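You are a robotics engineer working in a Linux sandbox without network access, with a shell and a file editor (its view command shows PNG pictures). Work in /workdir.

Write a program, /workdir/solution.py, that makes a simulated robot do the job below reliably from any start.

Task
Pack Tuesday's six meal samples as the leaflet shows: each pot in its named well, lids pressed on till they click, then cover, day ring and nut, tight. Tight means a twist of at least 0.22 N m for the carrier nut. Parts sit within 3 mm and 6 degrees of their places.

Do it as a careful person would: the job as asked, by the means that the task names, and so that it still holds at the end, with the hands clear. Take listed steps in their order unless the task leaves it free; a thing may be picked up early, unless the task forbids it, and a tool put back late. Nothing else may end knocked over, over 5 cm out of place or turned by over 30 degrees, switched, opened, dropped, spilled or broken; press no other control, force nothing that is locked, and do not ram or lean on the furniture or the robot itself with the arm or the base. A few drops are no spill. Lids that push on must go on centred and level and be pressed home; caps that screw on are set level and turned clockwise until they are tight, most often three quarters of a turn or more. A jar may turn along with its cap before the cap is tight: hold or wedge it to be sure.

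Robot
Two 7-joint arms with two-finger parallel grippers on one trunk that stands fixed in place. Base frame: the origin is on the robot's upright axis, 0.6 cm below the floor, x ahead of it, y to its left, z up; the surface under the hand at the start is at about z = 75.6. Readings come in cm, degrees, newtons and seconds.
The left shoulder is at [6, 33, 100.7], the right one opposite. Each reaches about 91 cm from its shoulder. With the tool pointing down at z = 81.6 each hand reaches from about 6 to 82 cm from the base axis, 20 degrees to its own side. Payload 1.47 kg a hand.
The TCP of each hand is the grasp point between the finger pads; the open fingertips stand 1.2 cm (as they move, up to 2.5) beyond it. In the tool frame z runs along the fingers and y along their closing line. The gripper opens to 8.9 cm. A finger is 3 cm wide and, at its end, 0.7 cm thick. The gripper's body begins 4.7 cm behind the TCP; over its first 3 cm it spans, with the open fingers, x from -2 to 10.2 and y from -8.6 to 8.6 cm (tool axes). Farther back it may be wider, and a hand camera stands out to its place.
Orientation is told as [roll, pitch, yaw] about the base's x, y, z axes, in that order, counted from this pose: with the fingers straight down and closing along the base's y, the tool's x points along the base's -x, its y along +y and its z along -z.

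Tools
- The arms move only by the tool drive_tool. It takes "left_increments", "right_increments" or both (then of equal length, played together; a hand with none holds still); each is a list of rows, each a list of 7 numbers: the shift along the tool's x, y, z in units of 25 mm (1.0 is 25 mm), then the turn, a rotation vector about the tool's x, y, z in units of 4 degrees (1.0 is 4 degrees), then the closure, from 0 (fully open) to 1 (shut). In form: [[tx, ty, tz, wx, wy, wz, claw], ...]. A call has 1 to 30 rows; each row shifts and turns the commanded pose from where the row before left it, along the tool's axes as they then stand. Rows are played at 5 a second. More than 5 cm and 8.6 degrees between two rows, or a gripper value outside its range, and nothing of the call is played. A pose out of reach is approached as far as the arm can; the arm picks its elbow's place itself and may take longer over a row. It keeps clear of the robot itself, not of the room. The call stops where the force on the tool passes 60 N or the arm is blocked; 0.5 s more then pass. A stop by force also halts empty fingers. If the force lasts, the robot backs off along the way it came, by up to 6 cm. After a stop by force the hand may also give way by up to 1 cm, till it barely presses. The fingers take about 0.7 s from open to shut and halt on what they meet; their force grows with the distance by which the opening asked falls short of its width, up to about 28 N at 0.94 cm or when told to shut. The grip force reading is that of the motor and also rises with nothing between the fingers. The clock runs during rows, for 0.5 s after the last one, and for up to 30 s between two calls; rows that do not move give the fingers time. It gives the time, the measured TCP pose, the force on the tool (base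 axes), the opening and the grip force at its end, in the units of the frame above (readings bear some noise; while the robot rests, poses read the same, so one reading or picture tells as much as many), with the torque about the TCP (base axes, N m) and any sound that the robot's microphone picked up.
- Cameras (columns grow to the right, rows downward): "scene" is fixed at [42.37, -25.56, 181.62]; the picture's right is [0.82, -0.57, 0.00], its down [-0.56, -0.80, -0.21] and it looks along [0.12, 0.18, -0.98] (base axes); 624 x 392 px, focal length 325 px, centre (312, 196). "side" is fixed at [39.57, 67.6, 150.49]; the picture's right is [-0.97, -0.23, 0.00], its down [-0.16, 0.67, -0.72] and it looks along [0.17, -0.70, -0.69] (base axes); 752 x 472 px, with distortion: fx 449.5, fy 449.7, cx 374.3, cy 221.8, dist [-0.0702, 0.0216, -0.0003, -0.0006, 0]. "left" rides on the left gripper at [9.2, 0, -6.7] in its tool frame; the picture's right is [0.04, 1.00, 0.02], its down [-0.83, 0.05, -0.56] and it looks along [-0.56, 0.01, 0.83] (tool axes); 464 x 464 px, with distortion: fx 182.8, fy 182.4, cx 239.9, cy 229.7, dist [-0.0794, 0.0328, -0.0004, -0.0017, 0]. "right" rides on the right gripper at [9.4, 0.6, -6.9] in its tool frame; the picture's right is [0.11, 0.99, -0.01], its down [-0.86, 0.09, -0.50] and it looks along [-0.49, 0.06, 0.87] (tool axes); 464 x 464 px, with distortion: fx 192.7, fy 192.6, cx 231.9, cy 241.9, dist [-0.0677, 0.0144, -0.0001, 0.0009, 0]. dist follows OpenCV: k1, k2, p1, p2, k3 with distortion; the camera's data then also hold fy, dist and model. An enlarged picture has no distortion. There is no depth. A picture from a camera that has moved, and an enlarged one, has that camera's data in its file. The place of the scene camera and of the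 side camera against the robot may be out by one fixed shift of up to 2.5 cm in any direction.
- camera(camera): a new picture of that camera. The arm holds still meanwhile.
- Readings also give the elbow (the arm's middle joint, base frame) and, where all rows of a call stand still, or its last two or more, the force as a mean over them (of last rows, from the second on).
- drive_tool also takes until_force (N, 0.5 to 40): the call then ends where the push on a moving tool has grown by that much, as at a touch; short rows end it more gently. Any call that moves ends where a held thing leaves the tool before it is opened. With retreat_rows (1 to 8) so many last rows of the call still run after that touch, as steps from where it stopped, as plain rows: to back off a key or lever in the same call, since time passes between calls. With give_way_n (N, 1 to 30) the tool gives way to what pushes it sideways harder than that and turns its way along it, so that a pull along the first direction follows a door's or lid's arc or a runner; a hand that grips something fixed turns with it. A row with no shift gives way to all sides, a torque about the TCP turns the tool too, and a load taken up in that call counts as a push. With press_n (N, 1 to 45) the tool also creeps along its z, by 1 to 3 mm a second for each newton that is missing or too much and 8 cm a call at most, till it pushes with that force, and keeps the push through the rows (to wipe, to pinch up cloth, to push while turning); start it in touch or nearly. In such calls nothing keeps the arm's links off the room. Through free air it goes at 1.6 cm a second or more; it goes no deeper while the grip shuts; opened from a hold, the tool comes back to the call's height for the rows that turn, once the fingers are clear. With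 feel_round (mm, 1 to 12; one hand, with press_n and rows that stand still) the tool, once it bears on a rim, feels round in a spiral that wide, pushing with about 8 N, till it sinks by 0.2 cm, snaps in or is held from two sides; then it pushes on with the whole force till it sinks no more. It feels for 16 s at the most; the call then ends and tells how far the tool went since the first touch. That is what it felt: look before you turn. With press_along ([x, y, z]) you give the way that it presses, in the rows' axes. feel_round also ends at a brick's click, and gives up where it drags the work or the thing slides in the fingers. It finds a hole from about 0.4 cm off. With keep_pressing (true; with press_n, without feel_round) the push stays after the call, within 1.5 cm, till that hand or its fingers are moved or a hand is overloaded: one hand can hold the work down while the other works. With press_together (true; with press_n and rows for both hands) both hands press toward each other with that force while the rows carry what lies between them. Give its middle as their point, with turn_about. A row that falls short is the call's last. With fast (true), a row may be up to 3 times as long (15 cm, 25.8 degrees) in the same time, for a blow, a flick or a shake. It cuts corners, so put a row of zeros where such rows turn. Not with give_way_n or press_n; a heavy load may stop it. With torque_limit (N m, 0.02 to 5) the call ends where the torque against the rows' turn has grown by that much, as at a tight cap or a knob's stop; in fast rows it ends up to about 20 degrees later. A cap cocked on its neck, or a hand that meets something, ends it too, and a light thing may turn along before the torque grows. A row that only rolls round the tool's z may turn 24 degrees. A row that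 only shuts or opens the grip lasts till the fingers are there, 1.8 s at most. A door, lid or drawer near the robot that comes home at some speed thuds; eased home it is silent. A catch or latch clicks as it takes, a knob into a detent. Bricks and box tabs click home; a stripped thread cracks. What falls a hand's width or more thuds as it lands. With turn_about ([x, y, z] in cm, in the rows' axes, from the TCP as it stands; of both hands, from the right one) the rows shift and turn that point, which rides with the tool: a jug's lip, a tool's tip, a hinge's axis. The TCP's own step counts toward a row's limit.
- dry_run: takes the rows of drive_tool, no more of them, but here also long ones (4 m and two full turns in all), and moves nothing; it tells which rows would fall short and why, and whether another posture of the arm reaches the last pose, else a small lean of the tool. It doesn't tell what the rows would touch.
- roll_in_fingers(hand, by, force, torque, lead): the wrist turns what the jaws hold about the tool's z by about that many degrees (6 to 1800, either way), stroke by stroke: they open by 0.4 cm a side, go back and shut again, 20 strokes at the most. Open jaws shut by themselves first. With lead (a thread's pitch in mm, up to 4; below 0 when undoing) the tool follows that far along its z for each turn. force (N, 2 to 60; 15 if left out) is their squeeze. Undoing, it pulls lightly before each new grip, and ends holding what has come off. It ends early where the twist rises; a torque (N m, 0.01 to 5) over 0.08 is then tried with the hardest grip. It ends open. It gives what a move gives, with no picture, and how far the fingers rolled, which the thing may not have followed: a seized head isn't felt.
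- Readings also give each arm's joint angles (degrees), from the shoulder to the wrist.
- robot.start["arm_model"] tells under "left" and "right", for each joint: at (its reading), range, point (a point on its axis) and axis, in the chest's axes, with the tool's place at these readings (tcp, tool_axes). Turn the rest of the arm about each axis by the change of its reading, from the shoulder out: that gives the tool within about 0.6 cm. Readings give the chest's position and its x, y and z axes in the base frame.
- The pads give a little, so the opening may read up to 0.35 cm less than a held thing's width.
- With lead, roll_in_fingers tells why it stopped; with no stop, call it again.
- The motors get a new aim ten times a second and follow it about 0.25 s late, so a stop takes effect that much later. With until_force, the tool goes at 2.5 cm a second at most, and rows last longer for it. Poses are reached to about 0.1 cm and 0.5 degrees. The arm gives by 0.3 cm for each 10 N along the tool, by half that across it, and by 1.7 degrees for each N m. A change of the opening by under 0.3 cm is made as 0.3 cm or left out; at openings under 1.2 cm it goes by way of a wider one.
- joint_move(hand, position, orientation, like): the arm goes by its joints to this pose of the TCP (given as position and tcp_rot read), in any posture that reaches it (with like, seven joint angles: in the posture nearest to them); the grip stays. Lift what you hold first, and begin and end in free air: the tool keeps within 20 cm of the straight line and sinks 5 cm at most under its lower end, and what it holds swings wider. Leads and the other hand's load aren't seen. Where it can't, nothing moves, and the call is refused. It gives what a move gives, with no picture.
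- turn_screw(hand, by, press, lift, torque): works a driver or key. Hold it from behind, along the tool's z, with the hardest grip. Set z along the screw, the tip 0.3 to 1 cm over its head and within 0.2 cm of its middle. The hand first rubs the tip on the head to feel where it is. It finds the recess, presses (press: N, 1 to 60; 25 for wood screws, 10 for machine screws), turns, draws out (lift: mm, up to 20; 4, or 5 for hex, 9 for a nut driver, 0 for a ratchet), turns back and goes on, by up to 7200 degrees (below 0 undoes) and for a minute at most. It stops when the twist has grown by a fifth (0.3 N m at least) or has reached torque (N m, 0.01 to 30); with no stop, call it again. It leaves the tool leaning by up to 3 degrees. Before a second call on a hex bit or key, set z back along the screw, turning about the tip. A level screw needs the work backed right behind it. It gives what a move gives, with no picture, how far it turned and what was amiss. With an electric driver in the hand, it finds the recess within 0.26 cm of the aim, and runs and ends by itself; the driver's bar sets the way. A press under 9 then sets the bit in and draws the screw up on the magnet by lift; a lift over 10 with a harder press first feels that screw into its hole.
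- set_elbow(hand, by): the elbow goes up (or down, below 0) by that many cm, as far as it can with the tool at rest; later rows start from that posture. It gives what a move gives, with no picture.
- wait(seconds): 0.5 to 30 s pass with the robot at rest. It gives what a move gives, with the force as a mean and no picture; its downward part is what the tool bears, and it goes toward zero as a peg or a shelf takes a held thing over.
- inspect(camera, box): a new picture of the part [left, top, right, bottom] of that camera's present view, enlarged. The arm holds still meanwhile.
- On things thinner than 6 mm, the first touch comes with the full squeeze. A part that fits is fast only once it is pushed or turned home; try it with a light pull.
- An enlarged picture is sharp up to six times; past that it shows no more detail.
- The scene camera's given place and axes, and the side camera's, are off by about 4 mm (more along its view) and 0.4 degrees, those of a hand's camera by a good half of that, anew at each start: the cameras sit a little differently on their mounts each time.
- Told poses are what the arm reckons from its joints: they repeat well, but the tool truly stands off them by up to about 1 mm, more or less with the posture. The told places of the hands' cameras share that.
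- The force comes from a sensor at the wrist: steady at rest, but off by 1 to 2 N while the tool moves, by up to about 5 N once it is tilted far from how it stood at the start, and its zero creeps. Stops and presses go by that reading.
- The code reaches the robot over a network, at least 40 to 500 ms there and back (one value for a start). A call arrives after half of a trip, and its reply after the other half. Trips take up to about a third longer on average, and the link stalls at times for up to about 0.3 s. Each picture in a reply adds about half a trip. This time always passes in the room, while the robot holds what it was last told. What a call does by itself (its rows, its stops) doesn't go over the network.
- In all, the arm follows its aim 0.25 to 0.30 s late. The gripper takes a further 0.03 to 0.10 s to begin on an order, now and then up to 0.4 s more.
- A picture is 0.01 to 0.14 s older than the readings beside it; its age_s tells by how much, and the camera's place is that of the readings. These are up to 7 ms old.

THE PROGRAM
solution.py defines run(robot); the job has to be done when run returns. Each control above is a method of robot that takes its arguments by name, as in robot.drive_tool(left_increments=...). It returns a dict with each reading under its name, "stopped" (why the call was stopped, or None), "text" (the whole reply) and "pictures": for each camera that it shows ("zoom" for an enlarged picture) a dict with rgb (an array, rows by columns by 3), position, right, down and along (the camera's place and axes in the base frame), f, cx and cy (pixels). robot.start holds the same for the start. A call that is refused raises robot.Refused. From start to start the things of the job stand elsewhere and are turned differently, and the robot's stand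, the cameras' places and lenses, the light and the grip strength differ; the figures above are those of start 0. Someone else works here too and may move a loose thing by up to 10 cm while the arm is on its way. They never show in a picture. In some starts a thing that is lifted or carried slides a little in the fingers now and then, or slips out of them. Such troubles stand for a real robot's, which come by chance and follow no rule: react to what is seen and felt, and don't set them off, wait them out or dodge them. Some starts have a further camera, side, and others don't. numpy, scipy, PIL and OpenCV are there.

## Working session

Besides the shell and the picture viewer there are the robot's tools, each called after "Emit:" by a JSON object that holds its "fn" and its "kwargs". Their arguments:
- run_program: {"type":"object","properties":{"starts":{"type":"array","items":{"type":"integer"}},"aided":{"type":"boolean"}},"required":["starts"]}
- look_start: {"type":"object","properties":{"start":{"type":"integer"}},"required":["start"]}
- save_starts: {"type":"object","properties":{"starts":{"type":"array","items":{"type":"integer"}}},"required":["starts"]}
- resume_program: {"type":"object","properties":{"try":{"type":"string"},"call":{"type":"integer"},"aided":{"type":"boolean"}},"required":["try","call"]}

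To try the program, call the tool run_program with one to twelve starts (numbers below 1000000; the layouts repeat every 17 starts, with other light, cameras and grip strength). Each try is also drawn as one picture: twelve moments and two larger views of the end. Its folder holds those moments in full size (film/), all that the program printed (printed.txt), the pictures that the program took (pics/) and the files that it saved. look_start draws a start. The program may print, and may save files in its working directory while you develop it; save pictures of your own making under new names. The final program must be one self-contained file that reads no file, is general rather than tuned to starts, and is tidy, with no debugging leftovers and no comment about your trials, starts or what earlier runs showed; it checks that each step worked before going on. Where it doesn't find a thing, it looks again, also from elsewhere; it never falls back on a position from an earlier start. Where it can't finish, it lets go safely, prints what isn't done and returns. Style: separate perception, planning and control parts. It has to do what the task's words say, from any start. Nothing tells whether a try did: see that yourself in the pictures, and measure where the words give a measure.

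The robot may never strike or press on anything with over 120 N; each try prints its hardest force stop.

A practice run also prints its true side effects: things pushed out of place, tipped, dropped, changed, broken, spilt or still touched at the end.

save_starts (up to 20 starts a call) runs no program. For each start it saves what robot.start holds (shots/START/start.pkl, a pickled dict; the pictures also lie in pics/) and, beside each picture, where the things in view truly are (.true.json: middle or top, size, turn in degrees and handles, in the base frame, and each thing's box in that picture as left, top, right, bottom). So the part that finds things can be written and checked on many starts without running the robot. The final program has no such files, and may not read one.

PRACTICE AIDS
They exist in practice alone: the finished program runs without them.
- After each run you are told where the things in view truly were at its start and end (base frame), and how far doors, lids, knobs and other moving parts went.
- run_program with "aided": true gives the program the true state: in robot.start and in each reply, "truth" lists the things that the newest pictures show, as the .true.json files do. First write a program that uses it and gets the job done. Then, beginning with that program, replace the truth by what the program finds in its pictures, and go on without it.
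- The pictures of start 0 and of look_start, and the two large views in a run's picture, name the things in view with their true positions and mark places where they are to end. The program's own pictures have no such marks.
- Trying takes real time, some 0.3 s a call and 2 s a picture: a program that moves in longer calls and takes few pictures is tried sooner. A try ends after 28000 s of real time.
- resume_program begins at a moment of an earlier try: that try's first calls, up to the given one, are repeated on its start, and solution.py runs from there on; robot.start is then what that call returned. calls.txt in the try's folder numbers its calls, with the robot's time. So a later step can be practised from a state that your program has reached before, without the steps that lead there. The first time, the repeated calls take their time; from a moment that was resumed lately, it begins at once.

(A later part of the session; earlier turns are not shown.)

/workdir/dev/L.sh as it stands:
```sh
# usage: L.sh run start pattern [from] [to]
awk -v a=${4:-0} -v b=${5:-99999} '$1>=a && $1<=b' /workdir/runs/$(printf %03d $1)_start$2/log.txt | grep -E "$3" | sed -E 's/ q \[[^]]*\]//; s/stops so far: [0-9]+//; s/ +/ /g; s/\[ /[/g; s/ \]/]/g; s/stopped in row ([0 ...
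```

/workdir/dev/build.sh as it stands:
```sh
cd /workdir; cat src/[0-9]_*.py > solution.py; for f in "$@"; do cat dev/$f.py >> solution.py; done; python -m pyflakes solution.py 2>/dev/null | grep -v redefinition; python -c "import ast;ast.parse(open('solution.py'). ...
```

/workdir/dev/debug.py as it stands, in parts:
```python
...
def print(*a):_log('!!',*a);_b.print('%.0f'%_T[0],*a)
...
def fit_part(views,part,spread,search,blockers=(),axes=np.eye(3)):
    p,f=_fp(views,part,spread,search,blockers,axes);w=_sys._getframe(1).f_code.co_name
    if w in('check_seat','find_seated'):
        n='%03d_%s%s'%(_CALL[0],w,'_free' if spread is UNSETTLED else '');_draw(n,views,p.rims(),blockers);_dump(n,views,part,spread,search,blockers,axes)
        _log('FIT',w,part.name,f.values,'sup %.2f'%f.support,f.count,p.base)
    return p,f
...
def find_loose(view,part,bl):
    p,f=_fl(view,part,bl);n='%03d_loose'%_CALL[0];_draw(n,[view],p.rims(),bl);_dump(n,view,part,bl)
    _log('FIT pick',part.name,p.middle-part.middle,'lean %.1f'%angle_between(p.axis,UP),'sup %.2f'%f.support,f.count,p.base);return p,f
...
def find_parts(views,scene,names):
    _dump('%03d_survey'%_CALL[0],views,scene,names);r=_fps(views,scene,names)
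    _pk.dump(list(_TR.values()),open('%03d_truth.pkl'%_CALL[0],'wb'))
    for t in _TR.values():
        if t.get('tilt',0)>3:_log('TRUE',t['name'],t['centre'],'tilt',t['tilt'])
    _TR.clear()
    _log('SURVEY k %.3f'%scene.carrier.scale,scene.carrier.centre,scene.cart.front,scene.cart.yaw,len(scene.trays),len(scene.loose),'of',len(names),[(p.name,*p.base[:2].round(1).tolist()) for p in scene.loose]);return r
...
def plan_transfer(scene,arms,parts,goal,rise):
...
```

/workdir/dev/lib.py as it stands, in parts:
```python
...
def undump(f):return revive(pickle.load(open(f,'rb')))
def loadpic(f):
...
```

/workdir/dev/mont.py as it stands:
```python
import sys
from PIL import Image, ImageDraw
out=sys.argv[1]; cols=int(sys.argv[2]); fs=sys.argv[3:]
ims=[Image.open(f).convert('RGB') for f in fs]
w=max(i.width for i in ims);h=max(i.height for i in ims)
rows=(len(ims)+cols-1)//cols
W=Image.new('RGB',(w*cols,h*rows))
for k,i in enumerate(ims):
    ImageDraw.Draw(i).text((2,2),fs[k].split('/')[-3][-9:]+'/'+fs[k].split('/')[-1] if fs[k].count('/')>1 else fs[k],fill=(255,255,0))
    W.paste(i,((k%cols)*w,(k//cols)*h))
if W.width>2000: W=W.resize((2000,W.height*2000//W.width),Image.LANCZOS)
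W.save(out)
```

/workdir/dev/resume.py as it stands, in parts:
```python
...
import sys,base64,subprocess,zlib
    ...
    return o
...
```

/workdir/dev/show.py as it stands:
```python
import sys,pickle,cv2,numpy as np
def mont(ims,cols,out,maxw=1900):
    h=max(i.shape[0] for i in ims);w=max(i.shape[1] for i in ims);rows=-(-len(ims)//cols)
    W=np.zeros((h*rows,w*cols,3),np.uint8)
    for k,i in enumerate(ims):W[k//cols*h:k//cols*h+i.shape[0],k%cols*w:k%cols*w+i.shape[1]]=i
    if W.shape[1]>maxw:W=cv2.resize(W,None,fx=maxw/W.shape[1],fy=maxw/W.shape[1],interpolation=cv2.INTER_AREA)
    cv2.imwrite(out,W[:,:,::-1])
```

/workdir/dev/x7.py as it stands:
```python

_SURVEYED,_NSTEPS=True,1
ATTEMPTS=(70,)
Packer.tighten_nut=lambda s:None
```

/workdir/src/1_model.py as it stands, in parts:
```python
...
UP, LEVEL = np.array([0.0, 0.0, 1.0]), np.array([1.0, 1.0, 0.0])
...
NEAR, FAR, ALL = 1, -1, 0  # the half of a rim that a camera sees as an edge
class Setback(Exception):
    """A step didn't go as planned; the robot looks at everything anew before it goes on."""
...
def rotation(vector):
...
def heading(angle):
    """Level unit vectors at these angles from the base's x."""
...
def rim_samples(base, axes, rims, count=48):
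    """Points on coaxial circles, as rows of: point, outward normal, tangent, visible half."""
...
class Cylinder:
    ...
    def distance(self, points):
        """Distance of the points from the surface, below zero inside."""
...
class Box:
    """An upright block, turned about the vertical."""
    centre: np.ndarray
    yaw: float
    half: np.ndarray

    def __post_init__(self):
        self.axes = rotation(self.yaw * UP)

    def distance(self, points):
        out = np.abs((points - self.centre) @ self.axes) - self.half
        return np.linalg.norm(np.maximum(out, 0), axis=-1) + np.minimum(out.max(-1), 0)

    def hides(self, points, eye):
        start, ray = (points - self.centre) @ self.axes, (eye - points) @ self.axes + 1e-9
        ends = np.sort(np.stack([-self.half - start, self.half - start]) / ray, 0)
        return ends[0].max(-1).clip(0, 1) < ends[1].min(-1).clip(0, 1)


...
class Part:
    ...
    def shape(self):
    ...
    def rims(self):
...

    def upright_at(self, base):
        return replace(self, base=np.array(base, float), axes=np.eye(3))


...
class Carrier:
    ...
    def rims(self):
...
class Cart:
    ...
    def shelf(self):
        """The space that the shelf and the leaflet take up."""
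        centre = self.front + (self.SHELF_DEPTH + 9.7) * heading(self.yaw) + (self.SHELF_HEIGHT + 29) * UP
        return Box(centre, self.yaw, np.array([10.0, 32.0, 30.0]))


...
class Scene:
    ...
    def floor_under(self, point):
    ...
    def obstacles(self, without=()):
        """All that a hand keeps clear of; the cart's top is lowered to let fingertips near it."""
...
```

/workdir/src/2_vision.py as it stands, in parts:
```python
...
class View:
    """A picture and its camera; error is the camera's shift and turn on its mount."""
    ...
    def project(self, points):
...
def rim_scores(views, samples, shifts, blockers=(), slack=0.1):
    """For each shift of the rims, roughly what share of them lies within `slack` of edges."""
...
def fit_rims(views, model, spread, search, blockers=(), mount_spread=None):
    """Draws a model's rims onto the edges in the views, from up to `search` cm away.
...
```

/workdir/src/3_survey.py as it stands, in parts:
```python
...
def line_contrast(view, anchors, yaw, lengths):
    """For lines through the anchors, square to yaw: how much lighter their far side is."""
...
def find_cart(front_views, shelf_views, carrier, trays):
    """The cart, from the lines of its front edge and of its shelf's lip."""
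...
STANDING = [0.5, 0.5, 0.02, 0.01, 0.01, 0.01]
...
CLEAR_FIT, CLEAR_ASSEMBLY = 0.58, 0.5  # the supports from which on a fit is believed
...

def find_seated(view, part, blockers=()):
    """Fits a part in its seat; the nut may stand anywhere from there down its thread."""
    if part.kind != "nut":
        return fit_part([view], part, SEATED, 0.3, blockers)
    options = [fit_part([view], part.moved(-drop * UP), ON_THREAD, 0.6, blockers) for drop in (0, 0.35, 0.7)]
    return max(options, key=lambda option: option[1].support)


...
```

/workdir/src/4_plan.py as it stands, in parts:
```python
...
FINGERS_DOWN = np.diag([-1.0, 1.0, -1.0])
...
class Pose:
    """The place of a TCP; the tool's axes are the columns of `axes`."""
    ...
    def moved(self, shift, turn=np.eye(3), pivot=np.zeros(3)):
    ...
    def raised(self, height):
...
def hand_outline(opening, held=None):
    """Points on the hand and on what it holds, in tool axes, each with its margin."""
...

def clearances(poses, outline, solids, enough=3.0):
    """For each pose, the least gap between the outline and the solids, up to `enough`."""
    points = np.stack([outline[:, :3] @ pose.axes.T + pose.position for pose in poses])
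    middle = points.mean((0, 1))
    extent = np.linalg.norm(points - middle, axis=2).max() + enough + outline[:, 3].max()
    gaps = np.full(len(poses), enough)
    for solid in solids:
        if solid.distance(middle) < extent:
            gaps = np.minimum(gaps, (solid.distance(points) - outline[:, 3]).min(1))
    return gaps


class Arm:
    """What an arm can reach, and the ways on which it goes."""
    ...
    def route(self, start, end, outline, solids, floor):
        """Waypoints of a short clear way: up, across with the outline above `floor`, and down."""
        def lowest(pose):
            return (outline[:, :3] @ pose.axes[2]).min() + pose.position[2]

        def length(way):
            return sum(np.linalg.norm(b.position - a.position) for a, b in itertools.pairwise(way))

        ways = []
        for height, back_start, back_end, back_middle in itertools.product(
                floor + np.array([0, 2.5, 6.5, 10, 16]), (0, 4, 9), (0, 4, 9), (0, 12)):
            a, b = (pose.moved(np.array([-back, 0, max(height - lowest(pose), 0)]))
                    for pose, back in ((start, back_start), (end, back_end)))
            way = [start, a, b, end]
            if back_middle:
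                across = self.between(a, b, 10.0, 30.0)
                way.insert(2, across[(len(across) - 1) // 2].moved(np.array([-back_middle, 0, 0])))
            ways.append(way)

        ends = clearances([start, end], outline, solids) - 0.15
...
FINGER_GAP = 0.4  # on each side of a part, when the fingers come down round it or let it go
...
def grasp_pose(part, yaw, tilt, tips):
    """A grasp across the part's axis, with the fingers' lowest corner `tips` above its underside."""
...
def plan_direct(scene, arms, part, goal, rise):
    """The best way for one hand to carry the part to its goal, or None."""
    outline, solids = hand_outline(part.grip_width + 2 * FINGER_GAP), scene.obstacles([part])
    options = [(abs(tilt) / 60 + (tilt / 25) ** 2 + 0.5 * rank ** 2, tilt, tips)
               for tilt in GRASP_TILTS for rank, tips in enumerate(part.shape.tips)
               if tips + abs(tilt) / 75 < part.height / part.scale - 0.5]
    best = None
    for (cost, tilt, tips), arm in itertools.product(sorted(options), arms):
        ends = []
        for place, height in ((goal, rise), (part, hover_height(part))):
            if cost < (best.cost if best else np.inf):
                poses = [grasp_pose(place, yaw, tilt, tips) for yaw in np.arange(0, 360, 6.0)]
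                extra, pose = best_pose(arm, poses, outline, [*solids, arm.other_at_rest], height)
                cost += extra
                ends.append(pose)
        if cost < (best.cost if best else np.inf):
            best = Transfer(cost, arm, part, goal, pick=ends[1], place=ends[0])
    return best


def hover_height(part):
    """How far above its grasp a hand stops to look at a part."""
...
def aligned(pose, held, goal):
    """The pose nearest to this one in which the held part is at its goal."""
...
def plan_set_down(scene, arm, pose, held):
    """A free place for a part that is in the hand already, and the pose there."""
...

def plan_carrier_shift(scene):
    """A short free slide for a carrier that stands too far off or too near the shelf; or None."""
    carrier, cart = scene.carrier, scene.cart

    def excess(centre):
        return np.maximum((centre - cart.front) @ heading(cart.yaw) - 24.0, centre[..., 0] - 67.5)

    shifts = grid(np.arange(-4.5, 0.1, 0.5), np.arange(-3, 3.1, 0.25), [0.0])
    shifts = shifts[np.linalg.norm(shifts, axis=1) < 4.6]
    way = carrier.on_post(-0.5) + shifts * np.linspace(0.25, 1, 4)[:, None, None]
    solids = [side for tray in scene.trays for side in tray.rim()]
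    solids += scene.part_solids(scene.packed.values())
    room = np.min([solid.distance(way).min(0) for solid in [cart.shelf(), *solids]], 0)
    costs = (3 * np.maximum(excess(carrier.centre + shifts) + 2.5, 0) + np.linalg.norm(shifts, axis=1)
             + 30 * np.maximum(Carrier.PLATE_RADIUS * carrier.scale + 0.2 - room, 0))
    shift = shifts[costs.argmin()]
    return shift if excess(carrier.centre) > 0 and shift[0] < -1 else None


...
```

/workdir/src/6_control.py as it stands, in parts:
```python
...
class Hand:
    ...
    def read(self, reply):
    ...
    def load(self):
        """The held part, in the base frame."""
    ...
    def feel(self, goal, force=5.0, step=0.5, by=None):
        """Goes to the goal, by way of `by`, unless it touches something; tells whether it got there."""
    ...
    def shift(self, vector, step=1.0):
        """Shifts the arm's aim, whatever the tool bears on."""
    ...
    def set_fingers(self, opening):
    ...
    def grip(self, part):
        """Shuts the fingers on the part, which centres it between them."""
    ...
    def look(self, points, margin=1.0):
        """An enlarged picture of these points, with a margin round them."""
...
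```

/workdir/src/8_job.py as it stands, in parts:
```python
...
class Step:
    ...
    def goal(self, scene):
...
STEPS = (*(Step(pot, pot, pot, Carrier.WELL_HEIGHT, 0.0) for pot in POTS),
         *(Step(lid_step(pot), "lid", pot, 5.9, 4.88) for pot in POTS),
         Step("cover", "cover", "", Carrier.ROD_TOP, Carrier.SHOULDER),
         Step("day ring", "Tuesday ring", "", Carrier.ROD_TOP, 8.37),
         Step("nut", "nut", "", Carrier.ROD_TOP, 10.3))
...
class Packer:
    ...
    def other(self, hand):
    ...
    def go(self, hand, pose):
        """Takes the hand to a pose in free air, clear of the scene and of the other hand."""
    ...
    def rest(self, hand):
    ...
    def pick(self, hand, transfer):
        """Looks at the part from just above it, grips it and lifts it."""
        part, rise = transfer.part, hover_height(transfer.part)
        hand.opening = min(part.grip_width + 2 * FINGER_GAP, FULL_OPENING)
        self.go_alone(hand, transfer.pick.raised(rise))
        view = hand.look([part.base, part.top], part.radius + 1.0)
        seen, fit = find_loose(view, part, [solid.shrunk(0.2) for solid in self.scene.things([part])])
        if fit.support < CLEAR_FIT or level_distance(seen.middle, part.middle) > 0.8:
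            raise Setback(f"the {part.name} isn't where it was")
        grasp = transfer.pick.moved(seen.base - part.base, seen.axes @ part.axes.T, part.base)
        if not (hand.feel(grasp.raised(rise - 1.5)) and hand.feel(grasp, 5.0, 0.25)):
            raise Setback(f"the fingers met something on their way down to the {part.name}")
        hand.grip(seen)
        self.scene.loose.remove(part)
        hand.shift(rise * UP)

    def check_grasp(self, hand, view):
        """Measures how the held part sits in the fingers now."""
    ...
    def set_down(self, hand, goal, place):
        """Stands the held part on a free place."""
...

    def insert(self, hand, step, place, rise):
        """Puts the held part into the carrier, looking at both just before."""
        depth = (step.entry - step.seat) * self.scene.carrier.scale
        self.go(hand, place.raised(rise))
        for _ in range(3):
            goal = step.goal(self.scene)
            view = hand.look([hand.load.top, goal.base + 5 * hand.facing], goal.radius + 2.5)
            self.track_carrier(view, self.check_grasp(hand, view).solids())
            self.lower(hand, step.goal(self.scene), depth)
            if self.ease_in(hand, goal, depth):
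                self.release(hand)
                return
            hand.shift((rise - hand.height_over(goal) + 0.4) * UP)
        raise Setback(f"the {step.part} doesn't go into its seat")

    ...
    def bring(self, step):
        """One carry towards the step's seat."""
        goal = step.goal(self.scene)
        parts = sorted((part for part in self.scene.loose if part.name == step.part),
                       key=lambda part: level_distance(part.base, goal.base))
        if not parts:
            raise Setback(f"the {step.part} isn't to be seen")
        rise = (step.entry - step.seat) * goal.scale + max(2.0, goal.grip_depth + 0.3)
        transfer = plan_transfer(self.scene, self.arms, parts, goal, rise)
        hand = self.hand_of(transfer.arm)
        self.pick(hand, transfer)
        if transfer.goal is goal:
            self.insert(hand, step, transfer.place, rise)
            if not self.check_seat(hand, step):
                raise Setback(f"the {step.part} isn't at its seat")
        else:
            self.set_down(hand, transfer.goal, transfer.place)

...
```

```bash
cd /workdir && W=260 bash dev/L.sh 40 361120 'TRUE|FALLEN|PLAN|pick'; grep "stopped in" runs/040_start361120/log.txt runs/039_start461126/log.txt | cut -c1-400; python - <<'E'
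exec(open('/workdir/dev/lib.py').read())
views,scene,names=undump(glob.glob('runs/039_start461126/*_survey.pkl')[0])
find_parts(views,scene,names)
for p in scene.loose:print(p.name,p.base,round(p.clarity,2))
print(scene.carrier.table,scene.carrier.scale)
view,part,bl=undump('runs/039_start461126/125_loose.pkl')
scene.loose=[p for p in scene.loose if p.name!=part.name]+[part]
arms=[Arm('left'),Arm('right')]
t=plan_transfer(scene,arms,[part],STEPS[3].goal(scene),4.0)
print(t.pick.position,t.pick.axes)
o=hand_outline(5.67);pts=o[:,:3]@t.pick.axes.T+t.pick.position
print(pts[np.argsort(pts[:,2])[:6]])
pickle.dump((scene,part),open('out/fallen461.pkl','wb'))
E
```

```text
339 791 PLAN nut right cost 1.1 tilt 20 spins 35 71 [66.52 -21.43 75.53] [55.58 1.1 86.76] True
340 797 r travel<pick [66.58 -21.36 82.34] F [0.7 -0.3 -0.3] Tz 0.01 w 4.2
341 797 FIT pick nut [-0.04 0.04 -0.01] lean 0.0 sup 0.92 117 [66.48 -21.39 75.52]
342 800 r feel<pick [66.36 -21.42 80.78] F [0.4 -0.7 -0.5] Tz 0.04 w 4.2
343 802 r feel<pick [66.32 -21.4 80.42] F [0.6 -1.2 -0.8] Tz 0.04 w 4.2 TOUCH 4
runs/040_start361120/log.txt:343   802 r feel<pick [ 66.32 -21.4   80.42] F [ 0.6 -1.2 -0.8] Tz 0.04 w 4.2 q [ -14   35   31  105  -53   36 -104] stopped in row 4 (right hand): the force on the tool changed by as much as was asked; the commanded pose now l
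runs/039_start461126/log.txt:127   368 l feel<pick [49.62 42.52 77.76] F [1.1 1.2 0.6] Tz -0.2 w 5.67 q [ -41   38    5  111   51   78 -166] stopped in row 13 (left hand): the force on the tool changed by as much as was asked; the commanded pose now l
cover [59.55 43.64 74.69] 0.92
mash pot [ 50.91 -14.04  74.74] 0.8
carrots pot [48.97 33.06 74.75] 0.74
lid [42.33 33.14 74.7 ] 0.77
lid [42.59  1.87 74.7 ] 0.84
lid [ 43.51 -14.89  74.71] 0.86
lid [41.02 40.79 74.71] 0.8
lid [42.44 -6.26 74.71] 0.84
lid [39.8  50.8  74.73] 0.82
Tuesday ring [61.43 -5.42 74.74] 0.7
Wednesday ring [ 61.04 -13.81  74.73] 0.81
Monday ring [60.18  1.32 74.7 ] 0.78
nut [66.98  0.67 74.75] 0.74
74.26640484753958 0.9247841030611099
[49.65 42.67 77.49] [[-0.19 -0.97  0.14]
 [-0.52 -0.02 -0.85]
 [ 0.83 -0.24 -0.5 ]]
[[46.83 41.62 74.24]
 [47.51 41.64 74.41]
 [46.22 42.38 74.58]
 [47.39 42.4  74.86]
 [46.68 41.21 74.91]
 [45.98 43.23 75.05]]
```

```bash
cd /workdir && python - <<'E'
exec(open('/workdir/dev/lib.py').read())
scene=undump('runs/038_start361120/337_state.pkl')[0]
arms=[Arm('left'),Arm('right')]
part=[p for p in scene.loose if p.name=='nut'][0]
t=plan_transfer(scene,arms,[part],STEPS[-1].goal(scene),3.0)
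o=hand_outline(4.2)
for dz in (3.5,1.7,0):
    pose=t.pick.raised(dz);pts=o[:,:3]@pose.axes.T+pose.position
    r=sorted([((s.distance(pts)-o[:,3]).min(),i) for i,s in enumerate(scene.obstacles([part]))])[:3]
    for g,i in r:
        s=scene.obstacles([part])[i];j=(s.distance(pts)-o[:,3]).argmin();print(dz,round(g,2),s,o[j],pts[j])
print(t.pick.axes)
E
python dev/mont.py out/m1.jpg 2 runs/040_start361120/film/0[5-8]*.png; ls runs/040_start361120/film
```

```text
3.5 0.99 Box(centre=array([ 83.28,  -0.34, 118.11]), yaw=np.float64(-3.0), half=array([10., 32., 30.])) [-5.8  5.  -8.   0.4] [ 70.96 -17.94  91.76]
3.5 4.03 Cylinder(base=array([ 61.6 , -16.5 ,  75.53]), axis=array([-0.,  0.,  1.]), radius=np.float64(2.6921543148712628), height=np.float64(1.325682048989637)) [1.6  2.8  2.35 0.  ] [ 66.94 -18.56  79.51]
3.5 4.86 Cylinder(base=array([55.2 , -6.32, 81.05]), axis=array([0., 0., 1.]), radius=np.float64(3.0592662668991624), height=np.float64(1.6622013383485446)) [11.8  1.6 -6.2  0.5] [ 55.03 -14.56  84.05]
1.7 0.99 Box(centre=array([ 83.28,  -0.34, 118.11]), yaw=np.float64(-3.0), half=array([10., 32., 30.])) [-5.8  5.  -8.   0.4] [ 70.96 -17.94  89.96]
1.7 3.15 Cylinder(base=array([ 61.6 , -16.5 ,  75.53]), axis=array([-0.,  0.,  1.]), radius=np.float64(2.6921543148712628), height=np.float64(1.325682048989637)) [1.6  2.8  2.35 0.  ] [ 66.94 -18.56  77.71]
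1.7 3.19 Box(centre=array([62.81,  0.73, 64.51]), yaw=np.float64(-3.0), half=array([26., 60., 10.])) [1.6  2.8  2.35 0.  ] [ 66.94 -18.56  77.71]
0 0.99 Box(centre=array([ 83.28,  -0.34, 118.11]), yaw=np.float64(-3.0), half=array([10., 32., 30.])) [-5.8  5.  -8.   0.4] [ 70.96 -17.94  88.26]
0 1.49 Box(centre=array([62.81,  0.73, 64.51]), yaw=np.float64(-3.0), half=array([26., 60., 10.])) [1.6  2.8  2.35 0.  ] [ 66.94 -18.56  76.01]
0 2.57 Cylinder(base=array([ 61.6 , -16.5 ,  75.53]), axis=array([-0.,  0.,  1.]), radius=np.float64(2.6921543148712628), height=np.float64(1.325682048989637)) [1.6  2.1  0.45 0.  ] [ 66.07 -18.93  77.79]
[[-0.86  0.41  0.31]
 [ 0.38  0.91 -0.14]
 [-0.34 -0.   -0.94]]
00_0s.png
01_30s.png
02_69s.png
03_100s.png
04_147s.png
05_184s.png
06_264s.png
07_336s.png
08_464s.png
09_588s.png
10_767s.png
11_811s.png
```

```bash
cd /workdir && sed -n '/^def find_cart/,/^def face_colour/p' src/3_survey.py; python - <<'E'
exec(open('/workdir/dev/lib.py').read())
views,scene,names=undump(sorted(glob.glob('runs/038_start361120/*_survey.pkl'))[0])
c=scene.cart;ims=[]
for v in views[-2:]:
    im=cv2.resize(v.picture['rgb'][:,:,::-1].copy(),None,fx=1.5,fy=1.5)
    pts=c.front+c.SHELF_DEPTH*heading(c.yaw)+c.SHELF_HEIGHT*UP+np.arange(-32,33,2)[:,None]*heading(c.yaw+90)
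    for u in v.project(pts):cv2.circle(im,(int(u[0]*1.5),int(u[1]*1.5)),2,(0,0,255),-1)
    ims.append(im)
cv2.imwrite('out/m1.jpg',np.hstack(ims))
E
```

```text
def find_cart(front_views, shelf_views, carrier, trays):
    """The cart, from the lines of its front edge and of its shelf's lip."""
    best = (-np.inf, None)
    for yaw in np.arange(-10, 10.1, 0.5):
        ahead = heading(yaw)
        fronts = carrier.on_post(-Carrier.PLATE_HEIGHT) - np.arange(9, 32, 0.15)[:, None] * ahead
        lips = fronts + Cart.SHELF_DEPTH * ahead + Cart.SHELF_HEIGHT * UP
        edge = sum(np.abs(line_contrast(view, fronts, yaw, np.arange(-42, 42, 1.5))) for view in front_views)
        lip = sum(line_contrast(view, lips, yaw, np.arange(-20, 20, 1.5)) for view in shelf_views)
        score = edge + 0.7 * ndimage.maximum_filter1d(lip, 3)
        for tray in trays:
            score[fronts @ ahead > (tray.corners() @ ahead).min() + 1.5] -= 1
        if score.max() > best[0]:
            best = (score.max(), Cart(fronts[score.argmax()], yaw))
    return best[1]


# Each colour as: redness, greenness against blue, and lightness against the grey round it.
COLOURS = {
    "peas pot": (0.01, 0.47, 0.10), "stew pot": (0.36, 0.12, 0.01), "soup pot": (0.62, 0.07, 0.14),
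    "berries pot": (0.12, -0.31, 0.03), "carrots pot": (0.56, 0.22, 0.20), "mash pot": (0.13, 0.16, 0.20),
    "lid": (-0.40, -0.32, 0.15), "cover": (0.04, 0.04, 0.20), "nut": (0.05, 0.04, -0.10),
    "Monday ring": (-0.45, 0.08, 0.10), "Tuesday ring": (0.38, 0.44, 0.21),
    "Wednesday ring": (0.42, -0.15, 0.18),
}


def colours_at(view, points, middle, reach=12):
    """The colours at rows of points, against the grey of the level square round `middle`."""
    ticks = np.linspace(-reach, reach, 40)
    around = middle + np.stack(np.meshgrid(ticks, ticks, [0.0]), -1)[:, :, 0]
    greys = np.log(view.sample(view.project(around), 1.5)[view.shows(around)] + 4)
    casts = greys - greys.mean(1, keepdims=True)
    off_grey = np.linalg.norm(casts - np.median(casts, 0), axis=1)
    cast = np.median(casts[off_grey <= np.median(off_grey)], 0)
    red, green, blue = rgb = np.moveaxis((view.sample(view.project(points)) + 4) / np.exp(cast), 2, 0)
    return np.stack([(red - (green + blue) / 2) / rgb.max(0), 0.866 * (green - blue) / rgb.max(0),
                     0.25 * (np.log(rgb.max(0)) - np.median(greys))], 2)


def mean_colour(views, points, blockers):
    seen = [(view, view.shows(points, blockers)) for view in views]
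    colours = [np.median(colours_at(view, points[None, shown], points.mean(0))[0], 0)
               for view, shown in seen if shown.mean() > 0.4]
    return np.mean(colours, 0) if colours else np.full(3, 9.0)


def colour_costs(colours, names):
    known = np.array([COLOURS[name] for name in names])
    return ((np.reshape(colours, (-1, 1, 3)) - known) ** 2).sum(2)


def well_colour(views, carrier, well):
    ring = carrier.scale * (3.03 * heading(np.arange(0, 360, 10.0)) + Carrier.WELL_HEIGHT * UP)
    return mean_colour(views, well + ring, carrier.post())


def name_wells(views, carrier):
    """Which pot belongs in each well; a well's wall has the colour of its food."""
    colours = [well_colour(views, carrier, well) for well in carrier.wells()]
    return tuple(POTS[index] for index in linear_sum_assignment(colour_costs(colours, POTS))[1])


def face_colour(views, part, blockers):
```

View /workdir/out/m1.jpg

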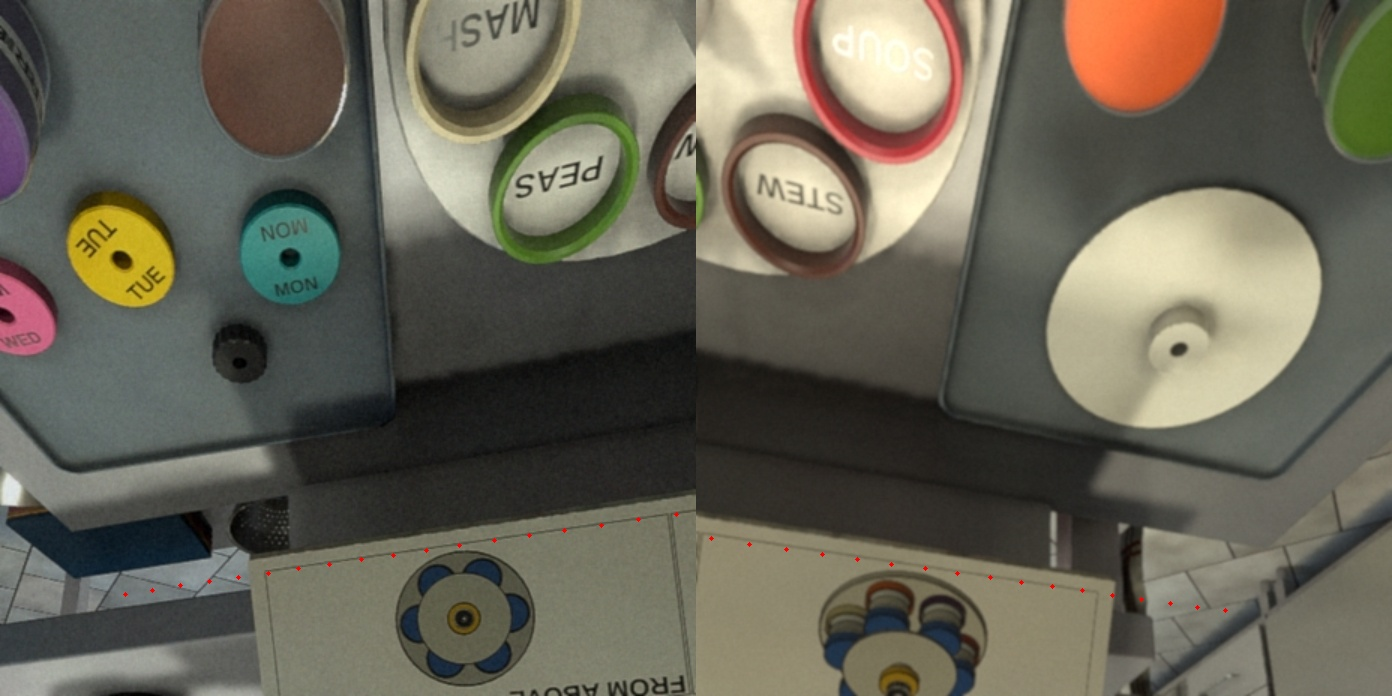

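```bash
cd /workdir && sed -n '/^def line_contrast/,/^def find_cart/p' src/3_survey.py | head -14; cat > dev/t_lip.py <<'E'
exec(open('/workdir/dev/lib.py').read())
for d in sorted(glob.glob('runs/036_*')+glob.glob('runs/038_*')+glob.glob('runs/024_*')):
    fs=sorted(glob.glob(d+'/*_survey.pkl'))
    if not fs:continue
    views,scene,names=undump(fs[0]);c=scene.cart
    ds=np.arange(-3,3,0.1);lips=c.front+(c.SHELF_DEPTH+ds[:,None])*heading(c.yaw)+c.SHELF_HEIGHT*UP
    out=[]
    for v in views[-2:]:
        s=line_contrast(v,lips,c.yaw,np.arange(-20,20,1.5));out.append(f"{ds[s.argmax()]:+.1f}({s.max():.2f})")
    e=views[-1].eye-lips[30]
    print(d[5:],int(d.split('start')[1])%17,f"k={scene.carrier.scale:.2f} yaw {c.yaw} front {c.front[0]:.1f}",*out,e.round(0))
E
python dev/t_lip.py
```

```text
def line_contrast(view, anchors, yaw, lengths):
    """For lines through the anchors, square to yaw: how much lighter their far side is."""
    points = anchors[:, None] + lengths[:, None] * heading(yaw + 90)
    pixels = view.project(points)
    normals = unit(view.project(points + 0.1 * heading(yaw + 90)) - pixels)[..., ::-1] * [-1, 1]
    before, after = (np.log(view.sample(pixels + side * normals, 1.0).mean(2) + 8) for side in (-1.5, 1.5))
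    inside = ((pixels > 3) & (pixels < view.size - 3)).all(-1)
    return (np.tanh((after - before) / 0.15) * inside).mean(1)


def find_cart(front_views, shelf_views, carrier, trays):
024_start108 6 k=1.02 yaw -3.5 front 37.8 -1.9(0.55) -1.9(0.48) [-32.  12.  19.]
024_start109 7 k=1.02 yaw 2.5 front 44.0 -0.4(0.52) +0.0(0.51) [-29.   4.  18.]
024_start110 8 k=1.00 yaw -0.5 front 34.2 +1.3(0.56) +1.5(0.52) [-28.  10.  19.]
024_start111 9 k=0.98 yaw -0.5 front 47.1 +1.5(0.59) +1.3(0.52) [-30.   6.  20.]
024_start113 11 k=1.00 yaw -1.0 front 44.8 +2.1(0.59) +2.6(0.51) [-30.   7.  19.]
024_start114 12 k=0.88 yaw 2.5 front 39.9 +2.3(0.59) +2.0(0.53) [-30.   4.  18.]
024_start115 13 k=0.89 yaw -2.0 front 33.2 +2.1(0.52) +2.0(0.59) [-33. -10.  19.]
024_start120 1 k=0.92 yaw 5.0 front 34.0 +2.1(0.61) +2.0(0.56) [-32.   2.  19.]
024_start121 2 k=0.93 yaw 0.5 front 31.9 +1.8(0.59) +2.1(0.52) [-34.   5.  19.]
024_start123 4 k=1.00 yaw -4.0 front 48.0 +2.5(0.63) +2.7(0.48) [-31.   9.  19.]
036_start119012 12 k=0.88 yaw 2.5 front 40.0 +2.1(0.63) +0.2(0.54) [-31.   4.  19.]
036_start170000 0 k=1.00 yaw -2.5 front 44.8 +2.3(0.52) +2.5(0.59) [-31.  -9.  19.]
036_start17015 15 k=0.88 yaw 1.5 front 45.0 +2.0(0.52) +1.5(0.51) [-27.   6.  19.]
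036_start340001 1 k=0.92 yaw 6.0 front 34.1 +1.2(0.52) +1.6(0.52) [-23.   2.  19.]
036_start34009 9 k=0.98 yaw -0.5 front 47.0 +1.6(0.59) +1.3(0.52) [-29.   6.  19.]
036_start510006 6 k=1.02 yaw -4.5 front 36.2 -0.3(0.58) -0.5(0.48) [-30.  12.  19.]
036_start680007 7 k=1.02 yaw 2.0 front 43.7 -0.2(0.52) +0.2(0.52) [-28.   5.  19.]
036_start68004 4 k=1.00 yaw -3.5 front 47.8 +2.4(0.59) +2.9(0.48) [-31.  10.  19.]
036_start85001 1 k=0.92 yaw 5.5 front 34.2 +1.4(0.52) +1.3(0.52) [-23.   2.  19.]
036_start850012 12 k=0.88 yaw 2.5 front 39.7 +2.4(0.56) +0.6(0.51) [-30.   4.  19.]
038_start361120 6 k=1.02 yaw -3.0 front 37.8 -1.9(0.56) -2.0(0.48) [-32.  12.  20.]
038_start461126 1 k=0.92 yaw 5.5 front 34.1 +1.8(0.56) +1.3(0.52) [-23.   2.  20.]
038_start561132 13 k=0.90 yaw -2.0 front 33.4 +2.1(0.63) +2.4(0.59) [-34. -10.  19.]
```

```bash
cd /workdir && dev/E <<'E'
sub(1,'''    yaw: float

    SHELF_DEPTH, SHELF_HEIGHT = 35.8, 14.1  # the lip of the shelf on which the leaflet stands
''','''    yaw: float
    shelf_depth: float = 35.8  # from that edge to the lip of the shelf on which the leaflet stands

    SHELF_HEIGHT = 14.1
''')
sub(1,'(self.SHELF_DEPTH + 9.7)','(self.shelf_depth + 9.7)')
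sub(3,'Cart.SHELF_DEPTH * ahead','Cart.shelf_depth * ahead')
sub(3,'''            best = (score.max(), Cart(fronts[score.argmax()], yaw))
''','''            front = fronts[score.argmax()]
            depths = (lips - front) @ ahead
            seen_depth = depths[np.argmax(lip - (np.abs(depths - Cart.shelf_depth) > 3))]
            best = (score.max(), Cart(front, yaw, min(seen_depth, Cart.shelf_depth)))
''')
sub(1,'''    def upright_at(self, base):''','''    def turned_over(self):
        return self.moved(0, rotation(180 * self.axes[:, 0]), self.middle)

    def upright_at(self, base):''')
sub(4,'''def clearances(poses''','''def lowest(pose, outline):
    """The height of the outline's lowest point."""
    return (outline[:, :3] @ pose.axes[2]).min() + pose.position[2]


def clearances(poses''')
sub(4,'''        def lowest(pose):
            return (outline[:, :3] @ pose.axes[2]).min() + pose.position[2]

''','')
sub(4,'max(height - lowest(pose), 0)','max(height - lowest(pose, outline), 0)')
sub(4,'''                poses = [grasp_pose(place, yaw, tilt, tips) for yaw in np.arange(0, 360, 6.0)]
''','''                floor = scene.floor_under(place.middle)[2]
                poses = [grasp_pose(place, yaw, tilt, tips) for yaw in np.arange(0, 360, 6.0)]
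                poses = [pose for pose in poses if lowest(pose, outline) > floor + 0.3]
''')
sub(4,'''def plan_carrier_shift(scene):''','''def plan_handover(scene, giver, held):
    """The pose in which a hand holds out its part to the other, level and high above the cart."""
    place = np.array([scene.cart.front[0] + 11.0, 0.0, scene.carrier.table + 22.5])
    lean = -90 * giver.sign * heading(0)
    goal = held.upright_at(place).moved(0, rotation(lean), place)
    return aligned(Pose(place, rotation(lean) @ FINGERS_DOWN), held, goal)


def crossing_grasp(part, other):
    """A grasp along the part's axis, square to the fingers of the hand that is at the other pose."""
    poses = [grasp_pose(part, yaw, 0, part.shape.tips[0]) for yaw in range(0, 360, 2)]
    upward = other.axes[:, 1] * np.sign(other.axes[2, 1])
    return max(poses, key=lambda pose: pose.axes[:, 0] @ upward)


def plan_carrier_shift(scene):''')
sub(8,'''    def insert(self, hand, step, place, rise):''','''    def turn_over(self, giver):
        """Rights a part that is held upside down: the other hand takes it from below and sets it down."""
        taker = self.other(giver)
        self.go(giver, plan_handover(self.scene, giver.arm, giver.held))
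        part = self.check_grasp(giver, giver.look(giver.load.rims()[:, :3])).turned_over()
        grasp, away = crossing_grasp(part, giver.pose), (hover_height(part) + 3.0) * part.axis
        opening = taker.opening = part.grip_width + 4 * FINGER_GAP
        self.go(taker, grasp.moved(away))
        try:
            if not taker.feel(grasp, 5.0, 0.3):
                raise Setback(f"the fingers met something on their way to the held {part.name}")
            taker.grip(part)
        except Setback:
            taker.set_fingers(opening)
            taker.shift(away)
            raise
        giver.set_fingers(opening)
        giver.shift(-away)
        self.rest(giver)
        self.set_down(taker, *plan_set_down(self.scene, taker.arm, taker.pose, taker.held))

    def insert(self, hand, step, place, rise):''')
E
cat > dev/t_flip.py <<'E'
exec(open('/workdir/dev/lib.py').read())
scene,part=pickle.load(open('out/fallen461.pkl','rb'))
arms=[Arm('left'),Arm('right')]
t0=time.time();t=plan_transfer(scene,arms,[part],STEPS[3].goal(scene),4.0)
print(t.cost,t.pick.position,t.pick.axes,t.goal.base,lowest(t.pick,hand_outline(5.67)),time.time()-t0)
for f in sorted(glob.glob('runs/038_*/*_survey.pkl')):
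    views,scene,names=undump(f);print(find_cart(views[-4:-2],views[-2:],scene.carrier,scene.trays))
# the flipped lid's circles
st=undump('runs/038_start561132/207_state.pkl');k=st[0].carrier.scale
for n in (276,333,391,447,501):
    pic=loadpic(f'runs/037_start561132/pics/{n}_zoom.png')
    best=None
    for e in st[1]:
        v=View(pic,e);ray=v.axes@np.array([(232-pic['cx'])/pic['f'],(232-pic['cy'])/pic['f'],1]);z=st[0].carrier.table+0.52*k
        p=v.eye+ray*(z+0.7-v.eye[2])/ray[2]
        lid,fit=fit_part([v],Part('lid','lid',k,np.r_[p[:2],z]),STANDING,0.6)
        if best is None or fit.support>best[2].support:best=(v,lid,fit)
    v,lid,fit=best
    sc=lambda r,h,half:rim_scores([v],rim_samples(lid.base,lid.axes,[(r*k,h*k,half)]),np.zeros((1,3)),(),0.03)[0]
    print(n,round(fit.support,2),np.array([sc(r,1.63,ALL) for r in np.arange(2.5,3.05,.05)]),np.array([sc(2.68,h,FAR) for h in np.arange(0,1,.1)]))
    pickle.dump((pic,v.error if hasattr(v,'error') else None,lid),open(f'out/flip{n}.pkl','wb'))
E
python dev/t_flip.py; sed -n 5,19p src/2_vision.py
```

```text
3.654621438754512 [49.72 42.68 77.75] [[-0.01 -1.    0.04]
 [-0.6  -0.03 -0.8 ]
 [ 0.8  -0.03 -0.6 ]] [50.83 20.98 75.39] 75.07059679719221 1.5456047058105469
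Cart(front=array([37.84,  2.04, 75.01]), yaw=np.float64(-3.0), shelf_depth=np.float64(33.849999999999994))
Cart(front=array([34.06, 17.26, 74.27]), yaw=np.float64(5.5), shelf_depth=np.float64(35.34999999999999))
Cart(front=array([34.06, 17.13, 74.27]), yaw=np.float64(5.5), shelf_depth=np.float64(35.50000000000001))
Cart(front=array([33.38, -2.72, 75.56]), yaw=np.float64(-2.0), shelf_depth=35.8)
276 0.95 [0.29 0.33 0.25 0.23 0.24 0.32 0.38 0.39 0.39 0.37 0.38] [0.11 0.14 0.14 0.21 0.16 0.23 0.13 0.14 0.12 0.09]
333 0.93 [0.21 0.28 0.34 0.25 0.23 0.37 0.37 0.28 0.25 0.38 0.46] [0.12 0.15 0.14 0.18 0.21 0.24 0.15 0.11 0.12 0.11]
391 0.94 [0.26 0.3  0.25 0.2  0.21 0.3  0.35 0.3  0.29 0.34 0.36] [0.2  0.21 0.18 0.2  0.24 0.21 0.13 0.17 0.12 0.12]
447 0.82 [0.29 0.36 0.27 0.25 0.41 0.48 0.23 0.2  0.3  0.41 0.38] [0.29 0.23 0.18 0.2  0.34 0.19 0.14 0.15 0.14 0.16]
501 0.95 [0.19 0.31 0.29 0.23 0.23 0.38 0.37 0.33 0.29 0.36 0.38] [0.16 0.19 0.17 0.18 0.26 0.24 0.2  0.13 0.17 0.14]
class View:
    """A picture and its camera; error is the camera's shift and turn on its mount."""

    def __init__(self, picture, error=np.zeros(6), hand=()):
        self.picture = picture
        self.hand = list(hand)  # the solids of the hand that carries the camera
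        axes = np.column_stack([picture[key] for key in ("right", "down", "along")])
        self.eye = np.asarray(picture["position"]) + axes @ error[:3]
        self.axes = axes @ rotation(error[3:])
        self.size = np.array(picture["rgb"].shape[1::-1])
        self.blurred = {}

    def corrected(self, error):
        return View(self.picture, error, self.hand)
```

```bash
cd /workdir && cat > dev/t_flip2.py <<'E'
exec(open('/workdir/dev/lib.py').read())
st=undump('runs/038_start561132/207_state.pkl');k=st[0].carrier.scale
F=[]
for n in (276,333,391,447,501):
    pic=loadpic(f'runs/037_start561132/pics/{n}_zoom.png');best=None
    for e in st[1]:
        v=View(pic,e);ray=v.axes@np.array([(232-pic['cx'])/pic['f'],(232-pic['cy'])/pic['f'],1]);z=st[0].carrier.table+0.52*k
        p=v.eye+ray*(z+0.7-v.eye[2])/ray[2]
        lid,fit=fit_part([v],Part('lid','lid',k,np.r_[p[:2],z]),STANDING,0.6)
        if best is None or fit.support>best[2].support:best=(v,lid,fit)
    F.append(best[:2])
U=[]
for f in sorted(glob.glob('runs/0[23][468]_*/*_loose.pkl')):
    try:v,p,bl=undump(f)
    except Exception:continue
    if p.kind=='lid':
        s,fit=find_loose(v,p,bl)
        if fit.support>CLEAR_FIT:U.append((v,s))
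print(len(U))
def sup(v,p,rims):
    s=rim_samples(p.base,p.axes,[(r*p.scale,h*p.scale,x) for r,h,x in rims])
    return fit_rims([v],lambda x:s+np.r_[x,np.zeros(7)],[0.03]*3,0.12).support
for rims in ([(2.57,1.63,ALL)],[(2.6,1.45,ALL)],[(2.65,1.45,ALL)],[(2.65,1.45,FAR)],[(2.68,0.45,FAR)],[(2.6,0.45,FAR)],[(2.6,0.35,FAR)],[(2.65,1.45,FAR),(2.65,0.45,FAR)],[(2.62,1.45,FAR),(2.62,0.4,FAR)]):
    u=np.array([sup(*x,rims) for x in U]);print(rims,np.array([sup(*x,rims) for x in F]),np.quantile(u,[.5,.9,.98,1]))
E
time python dev/t_flip2.py
```

```text
78
[(2.57, 1.63, 0)] [0.62 0.62 0.6  0.6  0.59] [0.03 0.12 0.31 0.32]
[(2.6, 1.45, 0)] [0.61 0.64 0.6  0.62 0.62] [0.07 0.22 0.26 0.29]
[(2.65, 1.45, 0)] [0.79 0.87 0.93 0.93 0.9 ] [0.16 0.26 0.29 0.31]
[(2.65, 1.45, -1)] [0.97 0.98 0.96 0.98 0.97] [0.03 0.12 0.18 0.19]
[(2.68, 0.45, -1)] [0.62 0.68 0.71 0.7  0.65] [0.04 0.1  0.17 0.19]
[(2.6, 0.45, -1)] [0.46 0.56 0.62 0.68 0.48] [0.03 0.1  0.17 0.18]
[(2.6, 0.35, -1)] [0.44 0.58 0.64 0.68 0.48] [0.03 0.08 0.15 0.19]
[(2.65, 1.45, -1), (2.65, 0.45, -1)] [0.78 0.83 0.83 0.84 0.81] [0.04 0.11 0.17 0.18]
[(2.62, 1.45, -1), (2.62, 0.4, -1)] [0.7  0.75 0.79 0.83 0.71] [0.04 0.09 0.16 0.18]
real	0m7.999s
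user	0m7.944s
sys	0m0.185s
```

```bash
cd /workdir && dev/E <<'E'
sub(3,'''def find_seated(view''','''def lies_upside_down(view, part):
    """Whether a close view shows the part's underside: a lid's hollow."""
    if part.kind == "lid":
        edge = rim_samples(part.base, part.axes, [(2.65 * part.scale, 1.45 * part.scale, FAR)])
        return fit_rims([view], lambda shift: edge + np.r_[shift, np.zeros(7)], [0.03] * 3, 0.12).support > 0.6
    return False


def find_seated(view''')
sub(8,'''        """Looks at the part from just above it, grips it and lifts it."""''','''        """Looks at the part from just above it, grips it and lifts it; tells whether it is right side up."""''')
sub(8,'''        self.scene.loose.remove(part)
        hand.shift(rise * UP)
''','''        self.scene.loose.remove(part)
        hand.shift(rise * UP)
        return not lies_upside_down(view, seen)
''')
sub(8,'''        self.pick(hand, transfer)
        if transfer.goal is goal:''','''        if not self.pick(hand, transfer):
            self.turn_over(hand)
        elif transfer.goal is goal:''')
E
echo '
_SURVEYED,_NSTEPS=False,1
ATTEMPTS=(70,70)' > dev/x7.py; python dev/resume.py 038_start561132 207 x6 x7
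```

```text
(no output)
```

Emit:
{"fn": "resume_program", "kwargs": {"try": "037_start561132", "call": 216, "aided": true}}

```text
start 561132: the program ran to its end; ended at 599 s after 71 calls; force stops 0; side effects: none; picture: runs/041_start561132/film.png
truly, at the start (base frame, cm): sample carrier middle [48.8, -3.4, 81.0], turned -101.0 degrees; soup sample pot middle [46.9, -33.9, 78.5], turned -126.0 degrees; stew sample pot middle [45.1, -26.4, 78.5], turned 160.0 degrees; peas sample pot middle [48.5, -19.2, 78.5], turned -120.0 degrees; mash sample pot middle [50.7, 24.0, 78.5], turned 154.0 degrees; carrots sample pot middle [50.0, 15.6, 78.5], turned 165.0 degrees; berries sample pot middle [51.9, 30.5, 78.5], turned -144.0 degrees; carrier cover middle [62.6, 22.4, 76.7], turned 55.0 degrees; tuesday ring middle [55.4, -26.7, 76.4], turned -72.0 degrees; sample lid middle [42.1, 13.5, 76.6], turned 58.0 degrees; sample lid middle [43.6, 30.9, 76.6], turned 112.0 degrees; sample lid middle [43.2, 22.9, 76.6], turned -42.0 degrees; sample lid middle [39.9, -35.3, 76.6], turned -56.0 degrees; sample lid middle [37.6, -19.5, 76.6], turned -12.0 degrees; sample lid middle [37.4, -26.4, 76.6], turned 15.0 degrees; carrier nut middle [60.5, -22.5, 76.7], turned -59.0 degrees
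truly, at the end (base frame, cm): sample carrier middle [48.8, -3.4, 81.0], turned -101.0 degrees; soup sample pot middle [50.0, 3.1, 79.2], turned -104.0 degrees; stew sample pot middle [54.9, -1.3, 79.2], turned 111.0 degrees; peas sample pot middle [53.6, -7.7, 79.2], turned -108.0 degrees; mash sample pot middle [47.5, -9.9, 79.2], turned 101.0 degrees; carrots sample pot middle [42.6, -5.6, 79.2], turned 159.0 degrees; berries sample pot middle [43.9, 1.0, 79.2], turned 162.0 degrees; carrier cover middle [62.6, 22.4, 76.7], turned 55.0 degrees; tuesday ring middle [55.4, -26.7, 76.4], turned -72.0 degrees; sample lid middle [42.1, 13.5, 76.6], turned 58.0 degrees; sample lid middle [50.0, 3.1, 81.5], turned 28.0 degrees; sample lid middle [54.9, -1.3, 81.5], turned -115.0 degrees; sample lid middle [53.6, -7.7, 81.5], turned -80.0 degrees; sample lid middle [37.6, -19.5, 76.6], turned -12.0 degrees; sample lid middle [43.9, 1.0, 81.5], turned -90.0 degrees; carrier nut middle [60.5, -22.5, 76.7], turned -59.0 degrees
599 undone []
```

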